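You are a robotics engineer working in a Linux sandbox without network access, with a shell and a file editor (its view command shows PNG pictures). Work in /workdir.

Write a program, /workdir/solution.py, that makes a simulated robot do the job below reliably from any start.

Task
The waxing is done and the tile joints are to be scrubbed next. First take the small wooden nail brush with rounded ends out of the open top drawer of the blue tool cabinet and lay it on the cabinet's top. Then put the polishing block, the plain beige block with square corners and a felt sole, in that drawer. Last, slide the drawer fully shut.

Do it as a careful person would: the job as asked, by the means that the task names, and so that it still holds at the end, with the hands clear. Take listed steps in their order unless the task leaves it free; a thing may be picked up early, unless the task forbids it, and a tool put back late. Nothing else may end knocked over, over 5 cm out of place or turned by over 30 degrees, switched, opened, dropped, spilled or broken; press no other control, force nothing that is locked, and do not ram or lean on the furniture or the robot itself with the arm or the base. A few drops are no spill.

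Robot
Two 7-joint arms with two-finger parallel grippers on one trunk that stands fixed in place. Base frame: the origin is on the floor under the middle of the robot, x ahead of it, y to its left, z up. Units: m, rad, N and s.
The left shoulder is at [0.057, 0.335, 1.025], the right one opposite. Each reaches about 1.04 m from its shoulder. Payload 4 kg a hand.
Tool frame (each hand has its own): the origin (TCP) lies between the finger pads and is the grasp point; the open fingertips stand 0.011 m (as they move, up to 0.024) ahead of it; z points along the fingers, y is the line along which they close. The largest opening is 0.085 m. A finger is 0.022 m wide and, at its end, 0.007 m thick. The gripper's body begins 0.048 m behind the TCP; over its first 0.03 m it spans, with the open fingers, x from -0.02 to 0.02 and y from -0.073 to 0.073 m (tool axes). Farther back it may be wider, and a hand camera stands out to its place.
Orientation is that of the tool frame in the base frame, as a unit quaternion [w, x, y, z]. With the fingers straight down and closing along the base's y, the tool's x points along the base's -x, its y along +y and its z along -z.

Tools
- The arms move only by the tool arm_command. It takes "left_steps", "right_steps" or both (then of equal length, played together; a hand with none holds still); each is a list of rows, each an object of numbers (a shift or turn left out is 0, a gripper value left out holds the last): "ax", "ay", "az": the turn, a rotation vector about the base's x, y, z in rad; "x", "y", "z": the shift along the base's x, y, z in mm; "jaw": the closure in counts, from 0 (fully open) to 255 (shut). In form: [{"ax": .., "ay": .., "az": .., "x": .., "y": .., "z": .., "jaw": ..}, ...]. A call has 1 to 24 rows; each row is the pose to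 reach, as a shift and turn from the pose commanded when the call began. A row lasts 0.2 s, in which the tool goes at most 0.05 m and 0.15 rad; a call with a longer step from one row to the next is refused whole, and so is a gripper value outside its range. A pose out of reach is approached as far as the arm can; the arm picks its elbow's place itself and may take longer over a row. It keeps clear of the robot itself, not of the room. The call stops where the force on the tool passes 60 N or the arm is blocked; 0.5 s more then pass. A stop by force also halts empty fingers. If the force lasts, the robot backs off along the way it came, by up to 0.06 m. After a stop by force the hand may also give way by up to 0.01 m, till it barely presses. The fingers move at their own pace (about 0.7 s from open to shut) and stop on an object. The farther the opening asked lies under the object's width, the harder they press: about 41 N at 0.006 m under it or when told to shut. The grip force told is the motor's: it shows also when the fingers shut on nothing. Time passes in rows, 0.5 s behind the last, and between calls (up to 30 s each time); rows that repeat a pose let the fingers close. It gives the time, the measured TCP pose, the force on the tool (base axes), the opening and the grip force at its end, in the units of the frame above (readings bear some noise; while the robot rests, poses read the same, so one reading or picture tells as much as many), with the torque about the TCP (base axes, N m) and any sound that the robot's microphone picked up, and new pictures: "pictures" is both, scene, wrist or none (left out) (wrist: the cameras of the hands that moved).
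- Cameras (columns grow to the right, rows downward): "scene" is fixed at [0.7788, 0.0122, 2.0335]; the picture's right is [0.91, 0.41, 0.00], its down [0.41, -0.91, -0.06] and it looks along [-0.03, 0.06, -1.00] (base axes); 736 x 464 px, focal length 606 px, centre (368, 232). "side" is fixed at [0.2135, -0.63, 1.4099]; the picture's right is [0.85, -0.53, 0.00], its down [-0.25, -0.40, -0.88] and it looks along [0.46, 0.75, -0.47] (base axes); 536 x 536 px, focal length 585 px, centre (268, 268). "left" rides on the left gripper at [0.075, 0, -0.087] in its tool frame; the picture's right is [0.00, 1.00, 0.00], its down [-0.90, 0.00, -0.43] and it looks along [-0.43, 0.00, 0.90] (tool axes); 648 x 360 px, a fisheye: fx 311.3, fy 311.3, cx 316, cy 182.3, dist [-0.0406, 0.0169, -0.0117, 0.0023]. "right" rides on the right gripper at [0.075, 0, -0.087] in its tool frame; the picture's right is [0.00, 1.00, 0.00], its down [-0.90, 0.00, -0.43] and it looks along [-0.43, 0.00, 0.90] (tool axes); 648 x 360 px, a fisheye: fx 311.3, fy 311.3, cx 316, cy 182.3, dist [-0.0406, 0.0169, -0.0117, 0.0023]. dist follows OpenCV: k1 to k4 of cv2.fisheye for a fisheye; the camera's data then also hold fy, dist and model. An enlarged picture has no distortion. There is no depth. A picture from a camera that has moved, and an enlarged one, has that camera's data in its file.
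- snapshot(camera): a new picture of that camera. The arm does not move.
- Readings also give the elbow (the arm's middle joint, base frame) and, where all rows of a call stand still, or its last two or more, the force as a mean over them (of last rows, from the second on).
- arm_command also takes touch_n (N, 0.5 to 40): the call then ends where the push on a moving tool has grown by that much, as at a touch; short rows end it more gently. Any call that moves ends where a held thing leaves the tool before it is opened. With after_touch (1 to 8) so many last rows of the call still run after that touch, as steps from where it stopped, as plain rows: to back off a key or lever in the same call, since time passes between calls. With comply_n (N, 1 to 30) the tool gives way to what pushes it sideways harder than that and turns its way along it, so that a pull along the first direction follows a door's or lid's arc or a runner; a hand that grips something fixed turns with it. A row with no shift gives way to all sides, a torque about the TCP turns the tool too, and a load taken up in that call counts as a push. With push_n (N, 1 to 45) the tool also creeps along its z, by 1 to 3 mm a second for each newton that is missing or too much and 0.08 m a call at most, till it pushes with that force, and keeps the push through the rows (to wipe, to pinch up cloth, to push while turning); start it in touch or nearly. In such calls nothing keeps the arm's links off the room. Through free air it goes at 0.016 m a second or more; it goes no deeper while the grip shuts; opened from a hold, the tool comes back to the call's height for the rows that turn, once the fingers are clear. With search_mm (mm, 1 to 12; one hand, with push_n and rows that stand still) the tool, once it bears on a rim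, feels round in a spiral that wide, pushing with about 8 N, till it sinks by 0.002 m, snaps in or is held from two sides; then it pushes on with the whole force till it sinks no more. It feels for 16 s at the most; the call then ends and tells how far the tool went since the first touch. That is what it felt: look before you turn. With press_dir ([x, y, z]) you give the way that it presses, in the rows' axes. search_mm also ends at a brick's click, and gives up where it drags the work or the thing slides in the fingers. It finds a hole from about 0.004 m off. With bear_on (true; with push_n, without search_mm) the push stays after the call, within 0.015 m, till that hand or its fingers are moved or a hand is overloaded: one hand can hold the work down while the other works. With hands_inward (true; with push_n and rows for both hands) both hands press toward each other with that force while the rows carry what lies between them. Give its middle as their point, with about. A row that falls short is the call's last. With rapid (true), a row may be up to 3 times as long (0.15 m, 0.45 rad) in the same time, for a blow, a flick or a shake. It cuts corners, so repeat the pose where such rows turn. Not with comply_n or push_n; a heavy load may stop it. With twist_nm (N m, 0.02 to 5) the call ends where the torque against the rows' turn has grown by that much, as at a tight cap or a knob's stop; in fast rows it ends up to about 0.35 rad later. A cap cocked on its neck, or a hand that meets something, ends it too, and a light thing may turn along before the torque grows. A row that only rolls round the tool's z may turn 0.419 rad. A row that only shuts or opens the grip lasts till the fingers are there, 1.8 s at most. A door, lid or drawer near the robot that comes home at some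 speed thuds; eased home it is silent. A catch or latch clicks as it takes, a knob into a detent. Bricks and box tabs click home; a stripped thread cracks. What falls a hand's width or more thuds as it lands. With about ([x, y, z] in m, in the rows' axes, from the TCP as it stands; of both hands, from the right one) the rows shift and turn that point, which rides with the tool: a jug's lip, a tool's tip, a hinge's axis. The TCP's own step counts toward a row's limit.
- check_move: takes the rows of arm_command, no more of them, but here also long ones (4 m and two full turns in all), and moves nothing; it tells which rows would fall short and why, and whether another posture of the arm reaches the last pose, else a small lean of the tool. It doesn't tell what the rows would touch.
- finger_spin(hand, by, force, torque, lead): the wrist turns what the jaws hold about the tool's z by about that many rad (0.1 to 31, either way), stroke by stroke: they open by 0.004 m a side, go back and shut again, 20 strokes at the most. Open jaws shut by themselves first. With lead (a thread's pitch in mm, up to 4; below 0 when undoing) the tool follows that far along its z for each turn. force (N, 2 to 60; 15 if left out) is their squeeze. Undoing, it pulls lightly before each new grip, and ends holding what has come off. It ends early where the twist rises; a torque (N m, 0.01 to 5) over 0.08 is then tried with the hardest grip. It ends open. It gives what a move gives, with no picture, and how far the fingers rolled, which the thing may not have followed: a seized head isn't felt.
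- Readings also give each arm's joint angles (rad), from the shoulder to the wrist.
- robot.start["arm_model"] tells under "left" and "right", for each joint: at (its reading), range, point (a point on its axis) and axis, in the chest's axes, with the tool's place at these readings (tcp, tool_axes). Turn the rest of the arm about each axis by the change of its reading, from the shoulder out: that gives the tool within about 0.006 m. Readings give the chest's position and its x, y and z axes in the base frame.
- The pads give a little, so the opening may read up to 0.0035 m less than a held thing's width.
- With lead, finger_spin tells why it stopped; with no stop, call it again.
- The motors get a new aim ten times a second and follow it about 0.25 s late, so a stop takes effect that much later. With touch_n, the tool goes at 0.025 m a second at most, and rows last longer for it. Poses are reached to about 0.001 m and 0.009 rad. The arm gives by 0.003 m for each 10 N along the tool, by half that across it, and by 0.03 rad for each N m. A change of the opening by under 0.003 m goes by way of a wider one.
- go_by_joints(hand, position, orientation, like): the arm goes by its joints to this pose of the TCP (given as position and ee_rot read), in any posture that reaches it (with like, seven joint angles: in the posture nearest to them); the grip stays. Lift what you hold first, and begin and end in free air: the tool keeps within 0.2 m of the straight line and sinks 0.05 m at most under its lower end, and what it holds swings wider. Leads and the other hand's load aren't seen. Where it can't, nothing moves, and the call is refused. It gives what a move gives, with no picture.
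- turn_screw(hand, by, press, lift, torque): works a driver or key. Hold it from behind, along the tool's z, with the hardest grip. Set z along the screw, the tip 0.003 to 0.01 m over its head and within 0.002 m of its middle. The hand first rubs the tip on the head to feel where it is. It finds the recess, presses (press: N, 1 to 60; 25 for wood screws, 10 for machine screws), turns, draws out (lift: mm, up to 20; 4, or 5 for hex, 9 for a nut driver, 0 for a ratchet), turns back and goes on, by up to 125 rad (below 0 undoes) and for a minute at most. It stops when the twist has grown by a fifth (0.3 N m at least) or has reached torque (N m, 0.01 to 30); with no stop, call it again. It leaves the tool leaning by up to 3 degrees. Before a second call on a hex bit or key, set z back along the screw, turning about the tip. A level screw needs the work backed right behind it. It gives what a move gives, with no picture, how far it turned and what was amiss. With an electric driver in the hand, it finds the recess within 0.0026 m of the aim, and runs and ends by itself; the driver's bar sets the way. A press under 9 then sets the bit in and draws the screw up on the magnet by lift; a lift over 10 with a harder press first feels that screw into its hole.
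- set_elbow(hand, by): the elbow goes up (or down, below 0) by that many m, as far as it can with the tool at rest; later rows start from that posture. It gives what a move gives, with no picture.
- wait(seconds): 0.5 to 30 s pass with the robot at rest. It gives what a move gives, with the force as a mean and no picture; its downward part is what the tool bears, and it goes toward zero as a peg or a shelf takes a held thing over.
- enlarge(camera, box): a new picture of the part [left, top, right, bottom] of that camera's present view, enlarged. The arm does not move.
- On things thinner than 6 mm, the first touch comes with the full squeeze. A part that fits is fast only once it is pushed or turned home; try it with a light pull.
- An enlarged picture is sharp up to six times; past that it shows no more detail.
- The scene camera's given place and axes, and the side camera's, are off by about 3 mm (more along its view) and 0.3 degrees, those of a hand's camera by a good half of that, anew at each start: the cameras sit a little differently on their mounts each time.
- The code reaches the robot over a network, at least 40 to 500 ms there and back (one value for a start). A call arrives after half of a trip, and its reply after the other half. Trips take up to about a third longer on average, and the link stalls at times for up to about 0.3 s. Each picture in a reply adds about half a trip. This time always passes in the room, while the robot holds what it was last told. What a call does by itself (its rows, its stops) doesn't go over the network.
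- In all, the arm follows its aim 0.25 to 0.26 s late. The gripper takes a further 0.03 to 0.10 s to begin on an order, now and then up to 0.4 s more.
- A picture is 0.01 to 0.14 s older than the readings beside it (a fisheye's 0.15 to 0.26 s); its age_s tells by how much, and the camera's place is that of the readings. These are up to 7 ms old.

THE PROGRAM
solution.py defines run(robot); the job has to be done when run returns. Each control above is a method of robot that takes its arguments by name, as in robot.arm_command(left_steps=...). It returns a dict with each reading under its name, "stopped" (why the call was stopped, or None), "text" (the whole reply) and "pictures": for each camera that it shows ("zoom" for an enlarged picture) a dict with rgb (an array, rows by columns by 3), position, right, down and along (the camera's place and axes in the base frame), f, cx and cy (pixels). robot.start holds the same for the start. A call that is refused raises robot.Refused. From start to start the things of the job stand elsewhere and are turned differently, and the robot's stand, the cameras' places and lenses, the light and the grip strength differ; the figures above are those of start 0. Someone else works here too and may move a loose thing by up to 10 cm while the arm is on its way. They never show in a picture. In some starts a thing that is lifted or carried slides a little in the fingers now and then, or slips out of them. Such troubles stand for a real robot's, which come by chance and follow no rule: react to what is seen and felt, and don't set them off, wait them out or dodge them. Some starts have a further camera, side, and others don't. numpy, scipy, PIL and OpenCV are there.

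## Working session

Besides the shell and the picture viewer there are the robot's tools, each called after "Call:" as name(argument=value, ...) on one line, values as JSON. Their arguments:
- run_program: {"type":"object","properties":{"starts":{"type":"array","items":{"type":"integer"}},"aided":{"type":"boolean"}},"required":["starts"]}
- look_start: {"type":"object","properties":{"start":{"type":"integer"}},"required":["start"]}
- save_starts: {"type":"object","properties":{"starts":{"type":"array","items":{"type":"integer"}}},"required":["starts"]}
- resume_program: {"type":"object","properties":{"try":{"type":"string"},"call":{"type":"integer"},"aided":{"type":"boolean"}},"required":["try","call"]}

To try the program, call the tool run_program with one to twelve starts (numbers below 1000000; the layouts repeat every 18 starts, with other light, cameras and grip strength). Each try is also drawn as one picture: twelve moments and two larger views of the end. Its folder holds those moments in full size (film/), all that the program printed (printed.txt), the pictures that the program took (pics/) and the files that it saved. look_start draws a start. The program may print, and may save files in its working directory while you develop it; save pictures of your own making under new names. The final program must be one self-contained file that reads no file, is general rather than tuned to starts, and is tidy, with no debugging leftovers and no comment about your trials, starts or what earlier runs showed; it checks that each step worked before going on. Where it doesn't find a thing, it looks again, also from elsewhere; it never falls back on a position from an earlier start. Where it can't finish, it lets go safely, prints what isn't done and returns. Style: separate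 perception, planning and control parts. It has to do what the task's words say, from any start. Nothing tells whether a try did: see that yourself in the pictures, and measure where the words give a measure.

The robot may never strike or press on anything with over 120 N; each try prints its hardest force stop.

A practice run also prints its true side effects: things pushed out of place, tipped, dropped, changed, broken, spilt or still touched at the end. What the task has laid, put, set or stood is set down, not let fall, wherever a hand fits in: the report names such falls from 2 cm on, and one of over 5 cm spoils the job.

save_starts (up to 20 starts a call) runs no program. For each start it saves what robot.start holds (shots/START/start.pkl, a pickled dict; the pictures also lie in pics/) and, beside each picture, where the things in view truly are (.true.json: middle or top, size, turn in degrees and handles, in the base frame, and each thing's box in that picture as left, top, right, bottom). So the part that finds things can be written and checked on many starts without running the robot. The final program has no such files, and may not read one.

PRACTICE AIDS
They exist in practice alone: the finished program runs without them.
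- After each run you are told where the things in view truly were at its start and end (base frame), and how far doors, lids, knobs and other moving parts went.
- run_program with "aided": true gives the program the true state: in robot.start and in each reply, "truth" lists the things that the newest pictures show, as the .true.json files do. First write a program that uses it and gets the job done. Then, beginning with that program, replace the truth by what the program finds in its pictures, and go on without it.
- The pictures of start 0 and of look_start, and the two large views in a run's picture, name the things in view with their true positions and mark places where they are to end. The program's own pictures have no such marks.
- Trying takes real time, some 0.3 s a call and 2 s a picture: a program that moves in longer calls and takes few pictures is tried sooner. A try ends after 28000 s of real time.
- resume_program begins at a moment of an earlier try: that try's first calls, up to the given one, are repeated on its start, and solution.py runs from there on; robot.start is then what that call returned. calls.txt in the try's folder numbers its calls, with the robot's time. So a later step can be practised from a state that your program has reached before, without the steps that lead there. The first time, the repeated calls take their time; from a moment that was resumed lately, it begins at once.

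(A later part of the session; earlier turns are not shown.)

```bash
cd /workdir; cat dev/parts/1_shapes.py dev/parts/2_body.py
```

```text
"""Take the nail brush out of the tool cabinet's top drawer and lay it on the cabinet,
put the polishing block into that drawer, and slide the drawer shut.

The parts, in order: shapes, the robot's body, perception, planning, control, the job.
Units are m, rad and N; places are in the base frame unless they are called u and v.
"""
import itertools
from dataclasses import dataclass, field, replace

import cv2
import numpy as np
from scipy.spatial.transform import Rotation

# ======================================================================================
# Shapes
# ======================================================================================

# The cabinet in its own frame: the origin is in the middle of its top, u points the way
# the drawer shuts, v to the left. The drawer's u values hold when it is shut.
MAT_Z, RIM_Z = 0.960, 0.972
MAT_U, MAT_V = 0.221, 0.331
BODY_U, BODY_V = 0.230, 0.340
LINTEL_Z = 0.935
FLOOR_Z, WALL_Z, PANEL_Z = 0.852, 0.917, 0.933
INSIDE_U, INSIDE_V = -0.211, 0.300
PANEL_U, PANEL_V = (-0.230, -0.214), 0.316
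PULL_U, PULL_V, PULL_Z = -0.264, 0.290, (0.910, 0.931)
FULLY_OUT = 0.375


def unit(angle):
    """The level unit vector, or vectors, at an angle about z."""
    return np.stack([np.cos(angle), np.sin(angle), np.zeros_like(angle)], -1)


def wrap(angle, period=2 * np.pi):
    return (angle + period / 2) % period - period / 2


def turned(points, angle):
    """Points (..., 3) turned about z."""
    c, s = np.cos(angle), np.sin(angle)
    x, y, z = np.moveaxis(np.asarray(points, float), -1, 0)
    return np.stack(np.broadcast_arrays(c * x - s * y, s * x + c * y, z), -1)


def lattice(*ranges):
    """All combinations of the given values, one in a row."""
    return np.stack(np.meshgrid(*ranges, indexing="ij"), -1).reshape(-1, len(ranges))


def outline_distance(x, y, half, radius):
    """Signed distance from a rectangle with rounded corners."""
    dx, dy = np.abs(x) - half[0] + radius, np.abs(y) - half[1] + radius
    return np.hypot(np.maximum(dx, 0), np.maximum(dy, 0)) + np.minimum(np.maximum(dx, dy), 0) - radius


@dataclass(frozen=True)
class Box:
    """An upright box with rounded upright edges; margin is extra room to be left round it."""
    name: str
    x: float
    y: float
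    yaw: float
    half: tuple
    z: tuple
    radius: float = 0.0
    margin: float = 0.0

    def local(self, points):
        c, s = np.cos(self.yaw).item(), np.sin(self.yaw).item()
        dx, dy = points[..., 0] - float(self.x), points[..., 1] - float(self.y)
        return c * dx + s * dy, c * dy - s * dx, points[..., 2]

    def level_distance(self, points):
        return outline_distance(*self.local(points)[:2], self.half, self.radius)

    def distance(self, points):
        side = self.level_distance(points)
        up = np.maximum(self.z[0] - points[..., 2], points[..., 2] - self.z[1])
        return np.hypot(np.maximum(side, 0), np.maximum(up, 0)) + np.minimum(np.maximum(side, up), 0)

    def hides(self, points, eye):
        """Whether the box stands between each point and the eye."""
        enter, leave = 0.0, 1.0
        spans = ((-self.half[0], self.half[0]), (-self.half[1], self.half[1]), self.z)
        for a, b, (low, high) in zip(self.local(points), self.local(eye), spans):
            step = np.where(np.abs(b - a) < 1e-9, 1e-9, b - a)
            first, second = (low - a) / step, (high - a) / step
            enter = np.maximum(enter, np.minimum(first, second))
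            leave = np.minimum(leave, np.maximum(first, second))
        return enter < leave


@dataclass(frozen=True)
class Cabinet:
    """Where the cabinet stands and how far its top drawer is out."""
    x: float
    y: float
    yaw: float
    out: float

    def to_base(self, uvz):
        return turned(uvz, self.yaw) + [self.x, self.y, 0]

    def to_local(self, points):
        return turned(np.asarray(points, float) - [self.x, self.y, 0], -self.yaw)

    def box(self, name, u, v, z, margin=0.0):
        x, y, _ = self.to_base([np.mean(u), np.mean(v), 0])
        return Box(name, x, y, self.yaw, (float(np.ptp(u)) / 2, float(np.ptp(v)) / 2), z, 0.0, margin)

    def body(self):
        across, along, rim = (-BODY_V, BODY_V), (-BODY_U, BODY_U), (LINTEL_Z, RIM_Z)
        return [self.box("mat", (-MAT_U, MAT_U), (-MAT_V, MAT_V), (LINTEL_Z, MAT_Z)),
                self.box("rim", (-BODY_U, -MAT_U), across, rim),
                self.box("rim", (MAT_U, BODY_U), across, rim),
                self.box("rim", along, (-BODY_V, -MAT_V), (0.0, RIM_Z)),
                self.box("rim", along, (MAT_V, BODY_V), (0.0, RIM_Z))]

    def drawer(self):
        front, sides = INSIDE_U - self.out, (INSIDE_U - self.out, -BODY_U + 0.1)
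        return [self.box("floor", (front, MAT_U), (-PANEL_V, PANEL_V), (0.8, FLOOR_Z)),
                self.box("wall", sides, (-PANEL_V, -INSIDE_V), (0.8, WALL_Z)),
                self.box("wall", sides, (INSIDE_V, PANEL_V), (0.8, WALL_Z)),
                self.box("panel", (PANEL_U[0] - self.out, front), (-PANEL_V, PANEL_V), (0.8, PANEL_Z)),
                self.box("pull", (PULL_U - self.out, PANEL_U[0] - self.out), (-PULL_V, PULL_V), PULL_Z)]

    def neighbours(self):
        """The rack, the wall and the work table, which the cabinet stands between."""
        return [self.box("rack", (-0.235, 0.24), (-1.5, -0.435), (0.0, 2.0), 0.015),
                self.box("room wall", (0.25, 1.0), (-2.0, 2.0), (0.0, 3.0), 0.015),
                self.box("table", (-1.9, -0.53), (0.33, 1.1), (0.0, 0.93), 0.01),
                self.box("table things", (-1.9, -0.62), (0.48, 1.1), (0.0, 1.12), 0.01)]


@dataclass(frozen=True)
class Rest:
    """One way in which a thing can lie: its size then, and the part of it that is wood."""
    name: str
    size: tuple
    wood_y: tuple
    wood_z: tuple
    radius: float
    bevel: float


@dataclass(frozen=True)
class Kind:
    name: str
    rests: tuple


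BRUSH = Kind("nail brush", (
    Rest("upright", (0.095, 0.036, 0.034), (-0.018, 0.018), (0.015, 0.034), 0.012, 0.005),))
BLOCK = Kind("polishing block", (
    Rest("upright", (0.080, 0.050, 0.032), (-0.025, 0.025), (0.006, 0.032), 0.004, 0.004),))


@dataclass(frozen=True)
class Thing:
    """The brush or the block where it lies; z is the height of what it lies on."""
    kind: Kind
    rest: Rest
    x: float
    y: float
    z: float
    yaw: float
    quality: float = 1.0

    @property
    def foot(self):
        return np.array([self.x, self.y, self.z])

    def box(self):
        length, width, height = self.rest.size
        return Box(self.kind.name, self.x, self.y, self.yaw, (length / 2, width / 2),
                   (self.z, self.z + height), self.rest.radius)


@dataclass(frozen=True)
class Clutter:
    """Something else that stands on the top.

    It shows by a cue over a footprint at some heights, and takes the room of its parts, each
    (offset along it, half size, heights, corner radius). One with hulls is then set on their
    outline, from so many tries round a rough place that may be off by the blur.
    """
    name: str
    cue: str
    levels: tuple
    seen_half: tuple
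    seen_radius: float
    parts: tuple
    margin: float = 0.0
    hulls: tuple = ()
    edge_cue: str = ""
    tries: int = 1
    blur: float = 0.0

    def boxes(self, place):
        x, y, yaw = place
        return [Box(self.name, x + offset * np.cos(yaw), y + offset * np.sin(yaw), yaw, half,
                    (MAT_Z + low, MAT_Z + high), radius, self.margin) for offset, half, (low, high), radius in self.parts]


def oval(half_x, half_y, z):
    return unit(np.linspace(0, 2 * np.pi, 24, endpoint=False)) * [half_x, half_y, 0] + [0, 0, z]


CLUTTER = {item.name: item for item in (
    Clutter("tin", "yellow", (0.027,), (0.052, 0.052), 0.052, ((0, (0.056, 0.056), (0, 0.030), 0.056),)),
    Clutter("hand brush", "red", (0.062,), (0.140, 0.016), 0.004,
            ((0.062, (0.081, 0.019), (0, 0.066), 0.004), (-0.068, (0.075, 0.013), (0.045, 0.079), 0.008)), 0.002,
            (lattice((-0.018, 0.140), (-0.017, 0.017), (0.043, 0.058)),
             np.vstack([lattice([-0.137], (-0.009, 0.009), (0.064, 0.074)), lattice([0], (-0.009, 0.009), (0.05, 0.064))])),
            "red", 2, 0.008),
    Clutter("card", "white", (0.0,), (0.063, 0.038), 0.004, ((0, (0.064, 0.039), (0, 0.001), 0.004),)),
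    Clutter("ink pad", "blue", (0.012,), (0.047, 0.029), 0.004, ((0, (0.056, 0.110), (0, 0.017), 0.004),)),
    Clutter("bottle", "bottle", (0.01, 0.04, 0.07, 0.10, 0.13), (0.033, 0.033), 0.033,
            ((0, (0.058, 0.034), (0, 0.2), 0.034), (0, (0.07, 0.03), (0.16, 0.275), 0.03)), 0.008,
            (np.vstack([oval(0.056, 0.031, 0.004), oval(0.056, 0.031, 0.11), oval(0.014, 0.014, 0.205)]),),
            "light", 8, 0.04),
    Clutter("stamp", "wood", (0.02, 0.03), (0.030, 0.015), 0.004, ((0, (0.034, 0.020), (0, 0.080), 0.004),), 0.002))}


@dataclass
class Scene:
    """What is known of the cabinet, and by name of the things and the clutter on it and in it."""
    cabinet: Cabinet
    clutter: dict = field(default_factory=dict)
    things: dict = field(default_factory=dict)

    def loose(self, without=None):
        return ([box for name, place in self.clutter.items() for box in CLUTTER[name].boxes(place)]
                + [thing.box() for thing in self.things.values() if thing.kind != without])

    def boxes(self, without=None):
        return self.cabinet.body() + self.cabinet.drawer() + self.cabinet.neighbours() + self.loose(without)

    def blinds(self, thing):
        """What may stand between a camera and a thing."""
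        if thing.z < LINTEL_Z:
            return self.cabinet.body() + self.cabinet.drawer()[1:]
        return [box for box in self.loose(thing.kind) if box.z[1] > MAT_Z + 0.02]

    def move_drawer(self, out):
        """Note that the drawer is now this far out, with what lies in it."""
        dx, dy, _ = (self.cabinet.out - out) * unit(self.cabinet.yaw)
        self.cabinet = replace(self.cabinet, out=out)
        for name, thing in self.things.items():
            if thing.z < LINTEL_Z:
                self.things[name] = replace(thing, x=thing.x + dx, y=thing.y + dy)


# ======================================================================================
# The robot's body
# ======================================================================================

HANDS = ("left", "right")
OPEN = 0.085
WRIST_TO_TCP = 0.3095
ARM_REACH = 0.727
CAMERA_AT = np.array([0.075, 0.0, -0.087])
TRUNK = [Box("stand", 0.0, 0.0, 0.0, (0.15, 0.43), (0.0, 0.90)),
         Box("mast", -0.02, 0.0, 0.0, (0.04, 0.04), (0.0, 2.0), 0.04, 0.01)]


def tool_axes(poses):
    """Rotation matrices of poses (x, y, z, yaw, tilt, roll).

    Without tilt and roll the fingers point down and the hand camera is on the side that
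    yaw points to. Tilt swings the fingers toward that side, roll leans them to its left.
    """
    poses = np.asarray(poses, float)
    angles = poses[..., [3, 5, 4]].reshape(-1, 3) * [1, 1, -1]
    axes = Rotation.from_euler("ZXY", angles).as_matrix() * [1, -1, -1]
    return axes.reshape(poses.shape[:-1] + (3, 3))


def pose_of(position, axes):
    yaw, roll, tilt = Rotation.from_matrix(axes * [1, -1, -1]).as_euler("ZXY")
    return np.array([*position, yaw, -tilt, roll])


def fingertip(opening):
    """How far the fingertips stand ahead of the TCP."""
    return np.sqrt(0.057 ** 2 - (np.asarray(opening) / 2 - 0.0052) ** 2) - 0.0322


def hand_balls(opening):
    """Balls (x, y, z, radius) in the tool frame that fill the fingers, the hand and its fittings."""
    half, tip = opening / 2, float(fingertip(opening))
    swing = 0.8 * (1 - opening / OPEN) - 0.12
    knuckle = np.array([0.0306 + 0.0317 * np.cos(swing), -0.0836 + 0.0317 * np.sin(swing)])
    outer, inner = np.array([half + 0.0257, tip - 0.051]), np.array([half + 0.009, tip - 0.043])
    balls = []
    for side, face in itertools.product((-1, 1), repeat=2):
        balls += [(0.0075 * face, side * (half + 0.0035), tip - 0.0035, 0.0037),
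                  (0.006 * face, side * (half + 0.005), tip - 0.013, 0.005),
                  (0.005 * face, side * (half + 0.0068), tip - 0.026, 0.0068),
                  (0.0125 * face, side * inner[0], inner[1], 0.0075)]
        for y, z in np.linspace(outer, knuckle, 4):
            balls.append((0.0105 * face, side * y, z, 0.009))
    for side in (-1, 1):
        balls += [(0, side * 0.018, -0.068, 0.021), (0, side * 0.035, -0.082, 0.018)]
        balls += [(-0.047, side * 0.009, z, 0.014) for z in (-0.089, -0.109)]
    balls += [(0, 0, z, 0.041) for z in (-0.112, -0.14, -0.17)]
    balls += [(0.08, 0, -0.09, 0.025), (0.05, 0, -0.11, 0.012)]
    balls += [(x, y, -0.152, 0.018) for x in (0.052, 0.078) for y in (-0.032, 0, 0.032)]
    return np.array(balls)


def placed(balls, position, axes):
    """The centres of balls that ride on the tool, for tool frames (..., 3) and (..., 3, 3)."""
    return position[..., None, :] + balls[..., :3] @ np.swapaxes(axes, -1, -2)


class Arm:
    """The kinematics of one arm, for many postures at once."""

    # Balls along the links: from joint, to joint, how many, radius.
    LINKS = ((1, 3, 8, 0.056), (3, 5, 8, 0.050), (5, 6, 4, 0.045))

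    def __init__(self, model, chest, chest_axes):
        to_base = np.array(chest_axes, float)
        self.at = np.array(model["at"])
        self.limits = np.array(model["range"])
        self.points = np.array(model["point"]) @ to_base + chest
        self.axes = np.array(model["axis"]) @ to_base
        self.axes /= np.linalg.norm(self.axes, axis=1, keepdims=True)
        self.tcp = np.array(model["tcp"]) @ to_base + chest
        self.tool = (np.array(model["tool_axes"]) @ to_base).T
        self.cross = np.cross(np.eye(3), self.axes[:, None, :])
        self.shoulder = self.points[1]
        self.radii = np.concatenate([[radius] * count for _, _, count, radius in self.LINKS])
        self.signs = np.sign(self.forward(np.zeros((1, 7)))[3][0, :, 2])

    def forward(self, joints):
        """TCP, tool axes, and each joint's point and axis, for postures (n, 7)."""
        turn, shift = np.tile(np.eye(3), (len(joints), 1, 1)), np.zeros((len(joints), 3))
        points, axes = [], []
        for k, angle in enumerate((joints - self.at).T):
            points.append(turn @ self.points[k] + shift)
            axes.append(turn @ self.axes[k])
            sin, cos = np.sin(angle)[:, None, None], np.cos(angle)[:, None, None]
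            turn = turn @ (np.eye(3) + sin * self.cross[k] + (1 - cos) * (self.cross[k] @ self.cross[k]))
            shift = points[-1] - turn @ self.points[k]
        return turn @ self.tcp + shift, turn @ self.tool, np.stack(points, 1), np.stack(axes, 1)

    def link_balls(self, points):
        """The centres of the balls along the links, from the joints' points."""
        parts = [np.linspace(points[..., a, :], points[..., b, :], count, axis=-2) for a, b, count, _ in self.LINKS]
        return np.concatenate(parts, -2)

    def balls(self, joints, opening):
        """Balls (x, y, z, radius) that fill the whole arm in one posture."""
        tcp, axes, points, _ = self.forward(np.array([joints], float))
        hand = hand_balls(opening)
        centres = np.vstack([self.link_balls(points)[0], placed(hand, tcp[0], axes[0])])
        return np.column_stack([centres, np.concatenate([self.radii, hand[:, 3]])])

    def hull(self, joints):
        """A few large balls that hold the whole arm in one posture."""
        tcp, axes, points, _ = self.forward(np.array([joints], float))
        hand = np.array([(0, 0, -0.035, 0.08), (0.02, 0, -0.125, 0.095)])
        links = np.column_stack([self.link_balls(points)[0], self.radii])[1::2]
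        return np.vstack([links, np.column_stack([placed(hand, tcp[0], axes[0]), hand[:, 3]])])

    def follow(self, joints, position, axes, steps):
        """Bring the tool to its aim by the least joint motion, as the arm does. Gives joints and miss."""
        for step in range(steps + 1):
            tcp, now, points, hinges = self.forward(joints)
            turn = Rotation.from_matrix(axes @ np.swapaxes(now, 1, 2)).as_rotvec()
            error = np.hstack([position - tcp, 0.3 * turn])
            if step == steps:
                return joints, np.linalg.norm(error, axis=1)
            jacobian = np.concatenate([np.cross(hinges, tcp[:, None] - points), 0.3 * hinges], 2)
            normal = np.swapaxes(jacobian, 1, 2) @ jacobian + 2e-5 * np.eye(6)
            change = (jacobian @ np.linalg.solve(normal, error[..., None]))[..., 0]
            joints = joints + change / np.maximum(1, np.abs(change).max(1, keepdims=True) / 0.5)

    def solve(self, position, axes, swivel):
        """Postures that reach tool frames with the elbow swung out of the upright by swivel."""
        upper, fore = np.linalg.norm(self.points[[3, 5]] - self.points[[1, 3]], axis=1)
        span = position - WRIST_TO_TCP * axes[:, :, 2] - self.shoulder
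        length = np.linalg.norm(span, axis=1, keepdims=True)
        ahead = span / length
        along = np.minimum((upper ** 2 - fore ** 2 + length ** 2) / (2 * length), upper - 1e-3)
        left = np.cross([0, 0, 1], ahead)
        left /= np.linalg.norm(left, axis=1, keepdims=True) + 1e-9
        outward = np.cos(swivel)[:, None] * np.cross(ahead, left) + np.sin(swivel)[:, None] * left
        elbow = along * ahead + np.sqrt(upper ** 2 - along ** 2) * outward
        joints = np.zeros((len(position), 7))
        frame = Rotation.identity(len(position))
        for k, link in enumerate((elbow, span - elbow, axes[:, :, 2])):
            x, y, z = frame.inv().apply(link).T
            heading, bend = np.arctan2(y, x), np.arctan2(np.hypot(x, y), z)
            if k != 1:
                back = (np.abs(heading) > 2.3) & (bend < 0.9)
                heading, bend = np.where(back, wrap(heading + np.pi), heading), np.where(back, -bend, bend)
            joints[:, 2 * k], joints[:, 2 * k + 1] = self.signs[2 * k] * heading, bend
            frame = frame * Rotation.from_euler("ZY", np.column_stack([heading, bend]))
        x, y, _ = frame.inv().apply(-axes[:, :, 0]).T
        joints[:, 6] = self.signs[6] * np.arctan2(y, x)
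        return self.follow(joints, position, axes, 4)

    def slack(self, joints):
        """How far postures are from the nearest joint limit or from the stretched arm."""
        room = np.minimum(joints - self.limits[:, 0], self.limits[:, 1] - joints)
        return np.minimum(room.min(-1), joints[..., 3] - 0.2)

    def bearing(self, points):
        """The direction, about z, in which points lie from the shoulder."""
        return np.arctan2(points[..., 1] - self.shoulder[1], points[..., 0] - self.shoulder[0])

    def stretch(self, poses):
        """The distance from the shoulder to where the wrist has to be."""
        wrist = poses[..., :3] - WRIST_TO_TCP * tool_axes(poses)[..., 2]
        return np.linalg.norm(wrist - self.shoulder, axis=-1)
```

```bash
cd /workdir; cat dev/parts/3_perception.py
```

```text
# ======================================================================================
# Perception
# ======================================================================================

CELL = 0.003
GRID_U, GRID_V = np.arange(-0.60, 0.24, CELL), np.arange(-0.345, 0.347, CELL)


def ramp(values, low, high):
    return np.clip((values - low) / (high - low), 0, 1)


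class View:
    """A picture with its camera, the pixels that the robot covers, and colour cues from 0 to 1."""

    def __init__(self, picture, robot_balls=()):
        self.eye = np.array(picture["position"], float)
        self.axes = np.array([picture["right"], picture["down"], picture["along"]], float)
        self.focal = np.array([picture["f"], picture.get("fy", picture["f"])], float)
        self.centre = np.array([picture["cx"], picture["cy"]], float) - 0.5
        self.fisheye = picture.get("model") == "fisheye"
        self.dist = np.array(picture.get("dist", ()), float).ravel()
        self.rgb = cv2.GaussianBlur(np.asarray(picture["rgb"], np.float32), (0, 0), 0.7)
        self.clear = self._uncovered(np.reshape(robot_balls, (-1, 4)))
        self.cues = {}
        self.balance()

    def project(self, points):
        """Pixels of points; what lies behind the camera lands far outside the picture."""
        local = (points - self.eye) @ self.axes.T
        depth = np.maximum(local[..., 2:], 1e-4)
        flat = local[..., :2] / depth
        if self.fisheye:
            radius = np.linalg.norm(flat, axis=-1, keepdims=True) + 1e-12
            angle = np.arctan(radius)
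            flat = flat / radius * angle * np.polyval([*self.dist[::-1], 1], angle ** 2)
        elif self.dist.any():
            k1, k2, _, _, k3 = np.pad(self.dist, (0, 5))[:5]
            flat = flat * np.polyval([k3, k2, k1, 1], np.minimum((flat ** 2).sum(-1, keepdims=True), 1.5))
        return np.where(local[..., 2:] > 1e-4, np.clip(flat * self.focal + self.centre, -1e4, 1e4), -1e4)

    def _uncovered(self, balls):
        clear = np.ones(self.rgb.shape[:2], np.uint8)
        if self.fisheye:
            rows, columns = np.indices(clear.shape)
            clear[np.hypot(columns - self.centre[0], rows - self.centre[1]) > 0.99 * self.focal[0]] = 0
        ring = unit(np.linspace(0, 2 * np.pi, 16, endpoint=False))[:, :2]
        for *middle, radius in balls:
            sight = middle - self.eye
            distance = np.linalg.norm(sight)
            if distance < 1.5 * radius or sight @ self.axes[2] < max(radius, 0.35 * distance):
                continue
            across = np.linalg.svd(sight[None])[2][1:]
            outline = self.project(middle + (1.15 * radius + 0.002 + 0.012 * distance) * ring @ across)
            cv2.fillConvexPoly(clear, cv2.convexHull(outline.astype(np.int32)), 0)
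        return clear.astype(np.float32)

    @staticmethod
    def sample(image, pixels):
        pixels = pixels.astype(np.float32)
        return cv2.remap(image, pixels[..., 0], pixels[..., 1], cv2.INTER_LINEAR)

    def sees(self, points, blinds=()):
        """Which of the points (n, m, 3) are in view, past the robot and the given boxes."""
        seen = self.sample(self.clear, self.project(points)) > 0.99
        for box in blinds:
            seen &= ~box.hides(points, self.eye)
        return seen

    def balance(self, cabinet=None):
        """Work out the cues, measured against the dark mats if the cabinet is known."""
        grey = np.full(3, 0.5 * np.median(self.rgb))
        if cabinet is not None:
            across = np.linspace(-0.28, 0.28, 40)
            spots = np.vstack([lattice(np.linspace(-0.2, 0.2, 30), across, [MAT_Z]),
                               lattice(np.linspace(INSIDE_U - cabinet.out + 0.03, -0.2, 10), across, [FLOOR_Z])])
            spots = cabinet.to_base(spots)[None]
            colours = self.sample(self.rgb, self.project(spots))[self.sees(spots)]
            if len(colours) > 20:
                ranked = colours[np.argsort(colours.sum(1))]
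                grey = ranked[len(ranked) // 5:3 * len(ranked) // 5].mean(0)
        red, green, blue = np.moveaxis((self.rgb / np.maximum(grey, 5) + 0.2).astype(np.float32), -1, 0)
        light, reddish, yellowish = np.log(green / 1.2), np.log(red / green), np.log(green / blue)
        warm = reddish + yellowish
        lit = ramp(light, 0.25, 0.6)
        orange = ramp(reddish, 0.3, 0.45) * ramp(yellowish, 0.3, 0.5)
        self.cues = {
            "blue": ramp(-warm, 0.15, 0.45),
            "blue edge": np.clip((blue - red) / 1.2, -0.2, 1),
            "dark": ramp(-light, -0.75, -0.45) * ramp(-np.abs(warm), -0.35, -0.2),
            "wood": lit * ramp(warm, 0.12, 0.24) * ramp(-reddish, -0.5, -0.38),
            "wood edge": np.clip((red - blue) / 1.2 + 0.25 * (green - 1.2), -0.2, 1.6) / 1.2,
            "yellow": ramp(light, 0.6, 0.9) * ramp(yellowish - reddish, 0.18, 0.3),
            "red": ramp(reddish - yellowish, 0.3, 0.5) * ramp(reddish, 0.3, 0.5),
            "white": ramp(light, 0.7, 1.0) * ramp(-np.abs(warm), -0.25, -0.15),
            "bottle": np.maximum(ramp(light, 0.5, 0.8) * ramp(-np.abs(warm), -0.3, -0.2), orange),
            "bright": np.clip(0.25 * (red - 1.2), 0, 1.2),
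            "light": light}

    def shift(self, believed, height, actual):
        """Move the camera so that a cabinet that it sees at one place, too high by height, lies at the other."""
        self.eye = actual.to_base(believed.to_local(self.eye)) - [0, 0, height]
        self.axes = turned(self.axes, actual.yaw - believed.yaw)


# ---- fitting outlines to edges ---------------------------------------------------------

def find_edges(view, cue, pixels, normals, reach):
    """For each pixel, how far along its normal the cue falls off, and by how much."""
    steps = np.arange(-np.ceil(reach.max()) - 3, np.ceil(reach.max()) + 3.1, 0.5)
    line = pixels[:, None] + steps[:, None] * normals[:, None]
    profile, clear = view.sample(view.cues[cue], line), view.sample(view.clear, line) > 0.99
    drop = (profile[:, :-6] - profile[:, 6:]) * (clear[:, :-6] & clear[:, 6:])
    steps = steps[3:-3]
    nearness = np.exp(-0.7 * (steps / reach[:, None]) ** 2) * (np.abs(steps) <= reach[:, None])
    best = np.argmax(drop * nearness, 1)
    strength = drop[np.arange(len(best)), best]
    peak = np.maximum(drop - 0.5 * strength[:, None], 0) * (np.abs(steps - steps[best, None]) <= 2.5)
    return (peak * steps).sum(1) / (peak.sum(1) + 1e-9), strength


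def fit_outline(outline, values, spread, views, cue, reaches, blinds=()):
    """Adjust a model's values till its outline lies on the cue's edges in all views.

    outline(values, view) gives points (n, 2, 3) in the model's frame, each on an edge and
    a little farther along it with the cue on the right, and a function that places them
    for any values. spread is how far each value is trusted. Gives the values, the share of
    the visible outline that lies on an edge, and the share of the outline that is visible.
    """
    first, values, spread = np.array(values, float), np.array(values, float), np.array(spread, float)
    matched = visible = 0.0
    for reach in reaches:
        rows, misses, weights, hits, shares = [], [], [], [], [0.0]
        for view in views:
            pairs, place = outline(values, view)
            seen = view.sees(place(values, pairs), blinds).all(1)
            shares.append(seen.mean())
            if seen.sum() < 4:
                continue
            pairs = pairs[seen]
            points = place(values, pairs)
            pixels = view.project(points)
            along = pixels[:, 1] - pixels[:, 0]
            normals = along[:, ::-1] * [1, -1] / (np.linalg.norm(along, axis=1, keepdims=True) + 1e-9)
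            grain = np.linalg.norm(points[:, 0] - view.eye, axis=1) / view.focal[0]
            offsets, strength = find_edges(view, cue, pixels[:, 0], normals, np.maximum(reach / grain, 1.5))
            moved = [view.project(place(values + step, pairs[:, 0])) - pixels[:, 0] for step in np.diag(0.01 * spread)]
            rows.append(100 * np.einsum("kni,ni->nk", moved, normals) * grain[:, None])
            misses.append(offsets * grain)
            weights.append(ramp(strength, 0.08, 0.35))
            hits.append((strength > 0.12) & (np.abs(offsets * grain) < 0.0015 + 0.7 * grain))
        if not rows:
            return values, 0.0, 0.0
        rows, misses, weights = np.vstack(rows), np.concatenate(misses), np.concatenate(weights)
        matched, visible, step = np.concatenate(hits).mean(), max(shares), np.zeros(len(values))
        for _ in range(4):
            trust = weights / (1 + ((misses - rows @ step) / (0.35 * reach)) ** 2) / 0.004 ** 2
            step = np.linalg.solve((rows.T * trust) @ rows + np.eye(len(values)),
                                   (rows.T * trust) @ misses + (first - values) / spread)
        values = values + step * spread
    return values, matched, visible


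def edge_pairs(start, end, spacing):
    """Points along a straight edge, each with a second one a little farther along it."""
    start, end = np.array(start, float), np.array(end, float)
    count = max(1, round(np.linalg.norm(end - start) / spacing))
    shares = (np.arange(count)[:, None] + [0.5, 0.6]) / count
    return start + shares[..., None] * (end - start)


def by_place(values, points):
    return turned(points, values[2]) + [values[0], values[1], values[3]]


# ---- the cabinet -----------------------------------------------------------------------

def guess_cabinets(view):
    """The rough place of a dark rectangle of the cabinet's size with a blue rim, facing either way."""
    cell = 0.008
    xs, ys = np.arange(-0.6, 1.7, cell), np.arange(-1.5, 1.5, cell)
    ground = lattice(xs, ys, [MAT_Z + 0.006]).reshape(len(xs), len(ys), 3)
    u, v = np.meshgrid(*[np.arange(-54, 55) * cell] * 2, indexing="ij")
    view.balance()
    pixels, seen = view.project(ground), view.sees(ground)
    blue = cv2.dilate(view.sample(view.cues["blue"], pixels) * seen, np.ones((2, 2)))
    dark = (2 * view.sample(view.cues["dark"], pixels) - 1) * seen
    found = []
    for yaw in np.radians(np.arange(0, 180, 2.5)):
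        gap = outline_distance(u * np.cos(yaw) + v * np.sin(yaw), v * np.cos(yaw) - u * np.sin(yaw),
                               (BODY_U - 0.005, BODY_V - 0.005), 0.0)
        rim, band, inside = (mask.astype(np.float32) / mask.sum() for mask in (
            np.abs(gap) < 0.007, np.abs(gap + 0.03) < 0.012, gap < -0.02))
        score = cv2.filter2D(blue, -1, rim - band) + 0.4 * cv2.filter2D(dark, -1, inside)
        i, j = np.unravel_index(score.argmax(), score.shape)
        found.append((score[i, j], xs[i], ys[j], yaw))
    _, x, y, yaw = max(found)
    return [Cabinet(x, y, wrap(yaw + flip), 0.0) for flip in (0, np.pi)]


def fit_cabinet(cabinet, views, height_spread=0.005):
    """The cabinet set on the edge between its rim and its mat.

    Also gives how much too high it seems, how well it fits and how much of the edge is seen.
    """
    def outline(values, view):
        eye = Cabinet(*values[:3], 0.0).to_local(view.eye)
        corners = np.array([(-MAT_U, -MAT_V), (MAT_U, -MAT_V), (MAT_U, MAT_V), (-MAT_U, MAT_V)])
        pairs = []
        for start, end in zip(corners, np.roll(corners, -1, 0)):
            middle = (start + end) / 2
            z = MAT_Z if eye[:2] @ middle < middle @ middle else RIM_Z
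            pairs.append(edge_pairs([*start, z], [*end, z], 0.008)[2:-2])
        return np.vstack(pairs), by_place

    values, matched, visible = fit_outline(outline, [cabinet.x, cabinet.y, cabinet.yaw, 0.0],
                                           [0.02, 0.02, 0.05, height_spread], views, "blue edge",
                                           (0.02, 0.012, 0.006, 0.004, 0.003))
    return Cabinet(*values[:3], cabinet.out), values[3], matched, visible


def measure_drawer(cabinet, views, least=0.0):
    """How far the drawer is out, by its bright pull beside its blue panel, and how plain that is."""
    outs = np.arange(least - 0.01, FULLY_OUT + 0.01, 0.001)
    scores, counts = np.zeros(len(outs)), np.zeros(len(outs))

    def strip(view, u):
        points = lattice(u - outs, np.linspace(-0.27, 0.27, 40), [PULL_Z[1]]).reshape(len(outs), -1, 3)
        points = cabinet.to_base(points)
        pixels = view.project(points)
        return (view.sample(view.cues["blue"], pixels), view.sample(view.cues["bright"], pixels),
                view.sees(points, cabinet.body()))

    for view, depth in itertools.product(views, (0.002, 0.005, 0.008)):
        blue, panel, seen = strip(view, PANEL_U[0] + depth)
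        _, pull, also = strip(view, PANEL_U[0] - 2 * depth)
        scores += ((0.3 + 0.7 * blue) * ramp(pull - panel, 0.05, 0.4) * (seen & also)).sum(1)
        counts += (seen & also).sum(1)
    scores /= np.maximum(counts, 40)
    edge = edge_pairs([PANEL_U[0], 0.27, PULL_Z[1]], [PANEL_U[0], -0.27, PULL_Z[1]], 0.01)

    def outline(_, __):
        return edge, lambda values, points: cabinet.to_base(points - [values[0], 0, 0])

    values, _, _ = fit_outline(outline, [outs[scores.argmax()]], [0.01], views, "bright", (0.008, 0.004),
                               cabinet.body())
    return max(0.0, values[0]), scores.max()


def drawer_darkness(cabinet, views):
    """The share of the open drawer's floor that looks dark."""
    plan = plan_view(cabinet, views, "dark", FLOOR_Z, cabinet.body() + cabinet.drawer()[1:])
    floor = plan[region(cabinet, FLOOR_Z, 0.01) & (plan != 0)]
    return (floor > 0).mean() if len(floor) > 100 else 0.0


def locate_cabinet(views, others=()):
    """The cabinet with its open drawer, or None. Other views only help with the drawer."""
    best, best_score = None, 0.2
    for view in views:
        for guess in guess_cabinets(view):
            for each in (*views, *others):
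                each.balance(guess)
            cabinet, _, matched, visible = fit_cabinet(guess, [view])
            out, plain = measure_drawer(cabinet, [*views, *others], least=0.1)
            cabinet = replace(cabinet, out=out)
            score = matched * min(1, visible / 0.4) * min(1, plain / 0.3) * drawer_darkness(cabinet, [*views, *others])
            if score > best_score:
                best, best_score = cabinet, score
    return best


# ---- things on the top and in the drawer -----------------------------------------------

def plan_view(cabinet, views, cue, z, blinds=()):
    """A cue on the cabinet's grid at one height: 1 where it shows, -1 where not, 0 where unseen."""
    points = cabinet.to_base(lattice(GRID_U, GRID_V, [z]).reshape(len(GRID_U), -1, 3))
    total, count = np.zeros(points.shape[:2], np.float32), np.zeros(points.shape[:2], np.float32)
    for view in views:
        seen = view.sees(points, blinds)
        total += (2 * view.sample(view.cues[cue], view.project(points)) - 1) * seen
        count += seen
    return total / np.maximum(count, 1)


def region(cabinet, z, inset):
    """The grid cells over the mat, or over the drawer's floor, according to the height."""
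    u, v = GRID_U[:, None], GRID_V[None]
    if z > LINTEL_Z:
        return (np.abs(u) < MAT_U - inset) & (np.abs(v) < MAT_V - inset)
    return (u > INSIDE_U - cabinet.out + inset) & (u < -0.1) & (np.abs(v) < INSIDE_V - inset)


def match_footprint(cabinet, plan, allowed, half, radius, count=1, fringe=0.5):
    """The best places (score, x, y, yaw) for a footprint that is filled by a cue and has none round it."""
    cells = int((np.hypot(*half) + 0.012) / CELL) + 1
    u, v = np.meshgrid(*[np.arange(-cells, cells + 1) * CELL] * 2, indexing="ij")
    yaws = np.arange(0, np.pi, 0.004 / half[0]) if radius < half[0] else np.zeros(1)
    best, best_yaw = np.full(plan.shape, -9.0, np.float32), np.zeros(plan.shape)
    for yaw in yaws:
        gap = outline_distance(u * np.cos(yaw) + v * np.sin(yaw), v * np.cos(yaw) - u * np.sin(yaw), half, radius)
        inside, ring = gap < 0, (gap > 0.001) & (gap < 0.011)
        kernel = (inside / inside.sum() - fringe * ring / ring.sum()) / (1 + fringe)
        score = cv2.filter2D(plan, -1, kernel.astype(np.float32), borderType=cv2.BORDER_CONSTANT)
        best_yaw[score > best] = yaw
        best = np.maximum(best, score)
    best[~allowed] = -9
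    found = []
    for _ in range(count):
        i, j = np.unravel_index(best.argmax(), best.shape)
        x, y, _ = cabinet.to_base([GRID_U[i], GRID_V[j], 0])
        found.append((best[i, j], x, y, cabinet.yaw + best_yaw[i, j]))
        best[np.hypot(GRID_U[:, None] - GRID_U[i], GRID_V[None] - GRID_V[j]) < 0.03] = -9
    return found


def wood_corners(rest):
    """Points whose hull is the wooden part of a thing, in the thing's frame."""
    bevel = rest.bevel
    half = np.array([rest.size[0], np.ptp(rest.wood_y)]) / 2
    low, high = rest.wood_z
    corners = []
    for z, inset in ((low, bevel), (low + bevel, 0), (high - bevel, 0), (high, bevel)):
        for angle in np.radians([0, 30, 60, 90]):
            x, y = half - rest.radius + (rest.radius - inset) * unit(angle)[:2]
            corners += [(a * x, b * y + np.mean(rest.wood_y), z) for a in (-1, 1) for b in (-1, 1)]
    return np.array(corners)


def silhouette(corners, place):
    """The outline function, for fit_outline, of the hull of some corners."""
    def outline(values, view):
        pixels = view.project(place(values, corners)).astype(np.float32)
        hull = corners[cv2.convexHull(pixels, returnPoints=False).ravel()]
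        hull = np.vstack([hull, hull[:1]])
        run = np.concatenate([[0], np.cumsum(np.linalg.norm(np.diff(hull, axis=0), axis=1))])
        at = (np.arange(90)[:, None] + [0.3, 0.6]) / 90 * run[-1]
        return np.stack([np.interp(at, run, hull[:, k]) for k in range(3)], -1), place
    return outline


def fit_thing(thing, views, blinds, reaches=(0.012, 0.009, 0.006, 0.004, 0.003, 0.002)):
    """The thing set on its outline in the views; its quality tells how well it fits."""
    values, matched, visible = fit_outline(silhouette(wood_corners(thing.rest), by_place),
                                           [thing.x, thing.y, thing.yaw, thing.z], [0.02, 0.02, 0.4, 0.0003],
                                           views, "wood edge", reaches, blinds)
    return replace(thing, x=values[0], y=values[1], yaw=values[2], quality=matched * min(1, visible / 0.55))


def search_thing(kind, scene, views):
    """The best fit for a brush or a block anywhere in the drawer or on the top, or None."""
    cabinet, best = scene.cabinet, None
    for z, rest in itertools.product((FLOOR_Z, MAT_Z), kind.rests):
        blinds = scene.blinds(Thing(kind, rest, 0, 0, z, 0))
        plan = plan_view(cabinet, views, "wood", z + rest.wood_z[1], blinds if z < LINTEL_Z else ())
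        half = (rest.size[0] / 2, np.ptp(rest.wood_y) / 2)
        for score, x, y, yaw in match_footprint(cabinet, plan, region(cabinet, z, 0.008), half, rest.radius, 3):
            if score > 0.2:
                thing = fit_thing(Thing(kind, rest, x, y, z, yaw), views, blinds)
                if best is None or thing.quality > best.quality:
                    best = thing
    return best


def track_thing(kind, scene, views):
    """The thing where it was last seen if it still fits there well, else the best fit anywhere."""
    fits = []
    if kind.name in scene.things:
        before = scene.things[kind.name]
        fits.append(fit_thing(before, views, scene.blinds(before)))
    if not fits or fits[0].quality < 0.8:
        fits.append(search_thing(kind, scene, views))
    return max(filter(None, fits), key=lambda thing: thing.quality, default=None)


def rough_place(item, cabinet, plan, allowed):
    """The score and the place (x, y, yaw) where the item's cue is best matched."""
    (score, *place), = match_footprint(cabinet, plan, allowed, item.seen_half, item.seen_radius)
    return score, place


def fit_clutter(item, place, views):
    """The item set on its outline, from several rough places and turns. Gives the fit and the place."""
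    outlines = [silhouette(corners, by_place) for corners in item.hulls]

    def outline(values, view):
        return np.vstack([each(values, view)[0] for each in outlines]), by_place

    fits, count = [], item.tries
    for turn, (dx, dy, _) in zip(np.arange(count) * 2 * np.pi / count, item.blur / 2 * unit(np.arange(count) * 2.4)):
        values, matched, _ = fit_outline(outline, [place[0] + dx, place[1] + dy, place[2] + turn, MAT_Z],
                                         [item.blur, item.blur, 15 * item.blur, 0.0003], views, item.edge_cue,
                                         np.geomspace(item.blur, 0.003, 6))
        fits.append((matched, tuple(values[:3])))
    return max(fits)


def find_clutter(cabinet, views, known, things):
    """The places (x, y, yaw) of the other things on the top, by name. What is hidden stays where it was seen."""
    found, taken = {}, [thing.box() for thing in things if thing.z > LINTEL_Z]
    cells = cabinet.to_base(lattice(GRID_U, GRID_V, [MAT_Z]).reshape(len(GRID_U), -1, 3))
    for item in CLUTTER.values():
        plan = np.mean([plan_view(cabinet, views, item.cue, MAT_Z + level) for level in item.levels], 0)
        allowed = region(cabinet, MAT_Z, 0.8 * item.seen_half[1])
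        for box in taken:
            allowed &= box.level_distance(cells) > 0.01
        score, place = rough_place(item, cabinet, plan, allowed)
        before = known.get(item.name)
        if before is not None:
            there = plan[Box("", *before, item.seen_half, (0, 0), item.seen_radius).level_distance(cells) < 0]
            stays = np.hypot(place[0] - before[0], place[1] - before[1]) < max(0.012, item.blur)
            if stays or score < 0.45 or ((there == 0).mean() > 0.15 and there.mean() > -0.15):
                score, found[item.name] = 0.0, before
        if score > 0.25:
            found[item.name] = fit_clutter(item, place, views)[1] if item.hulls else tuple(place)
        if item.name in found and item.name != "ink pad":
            taken += item.boxes(found[item.name])
    return found
```

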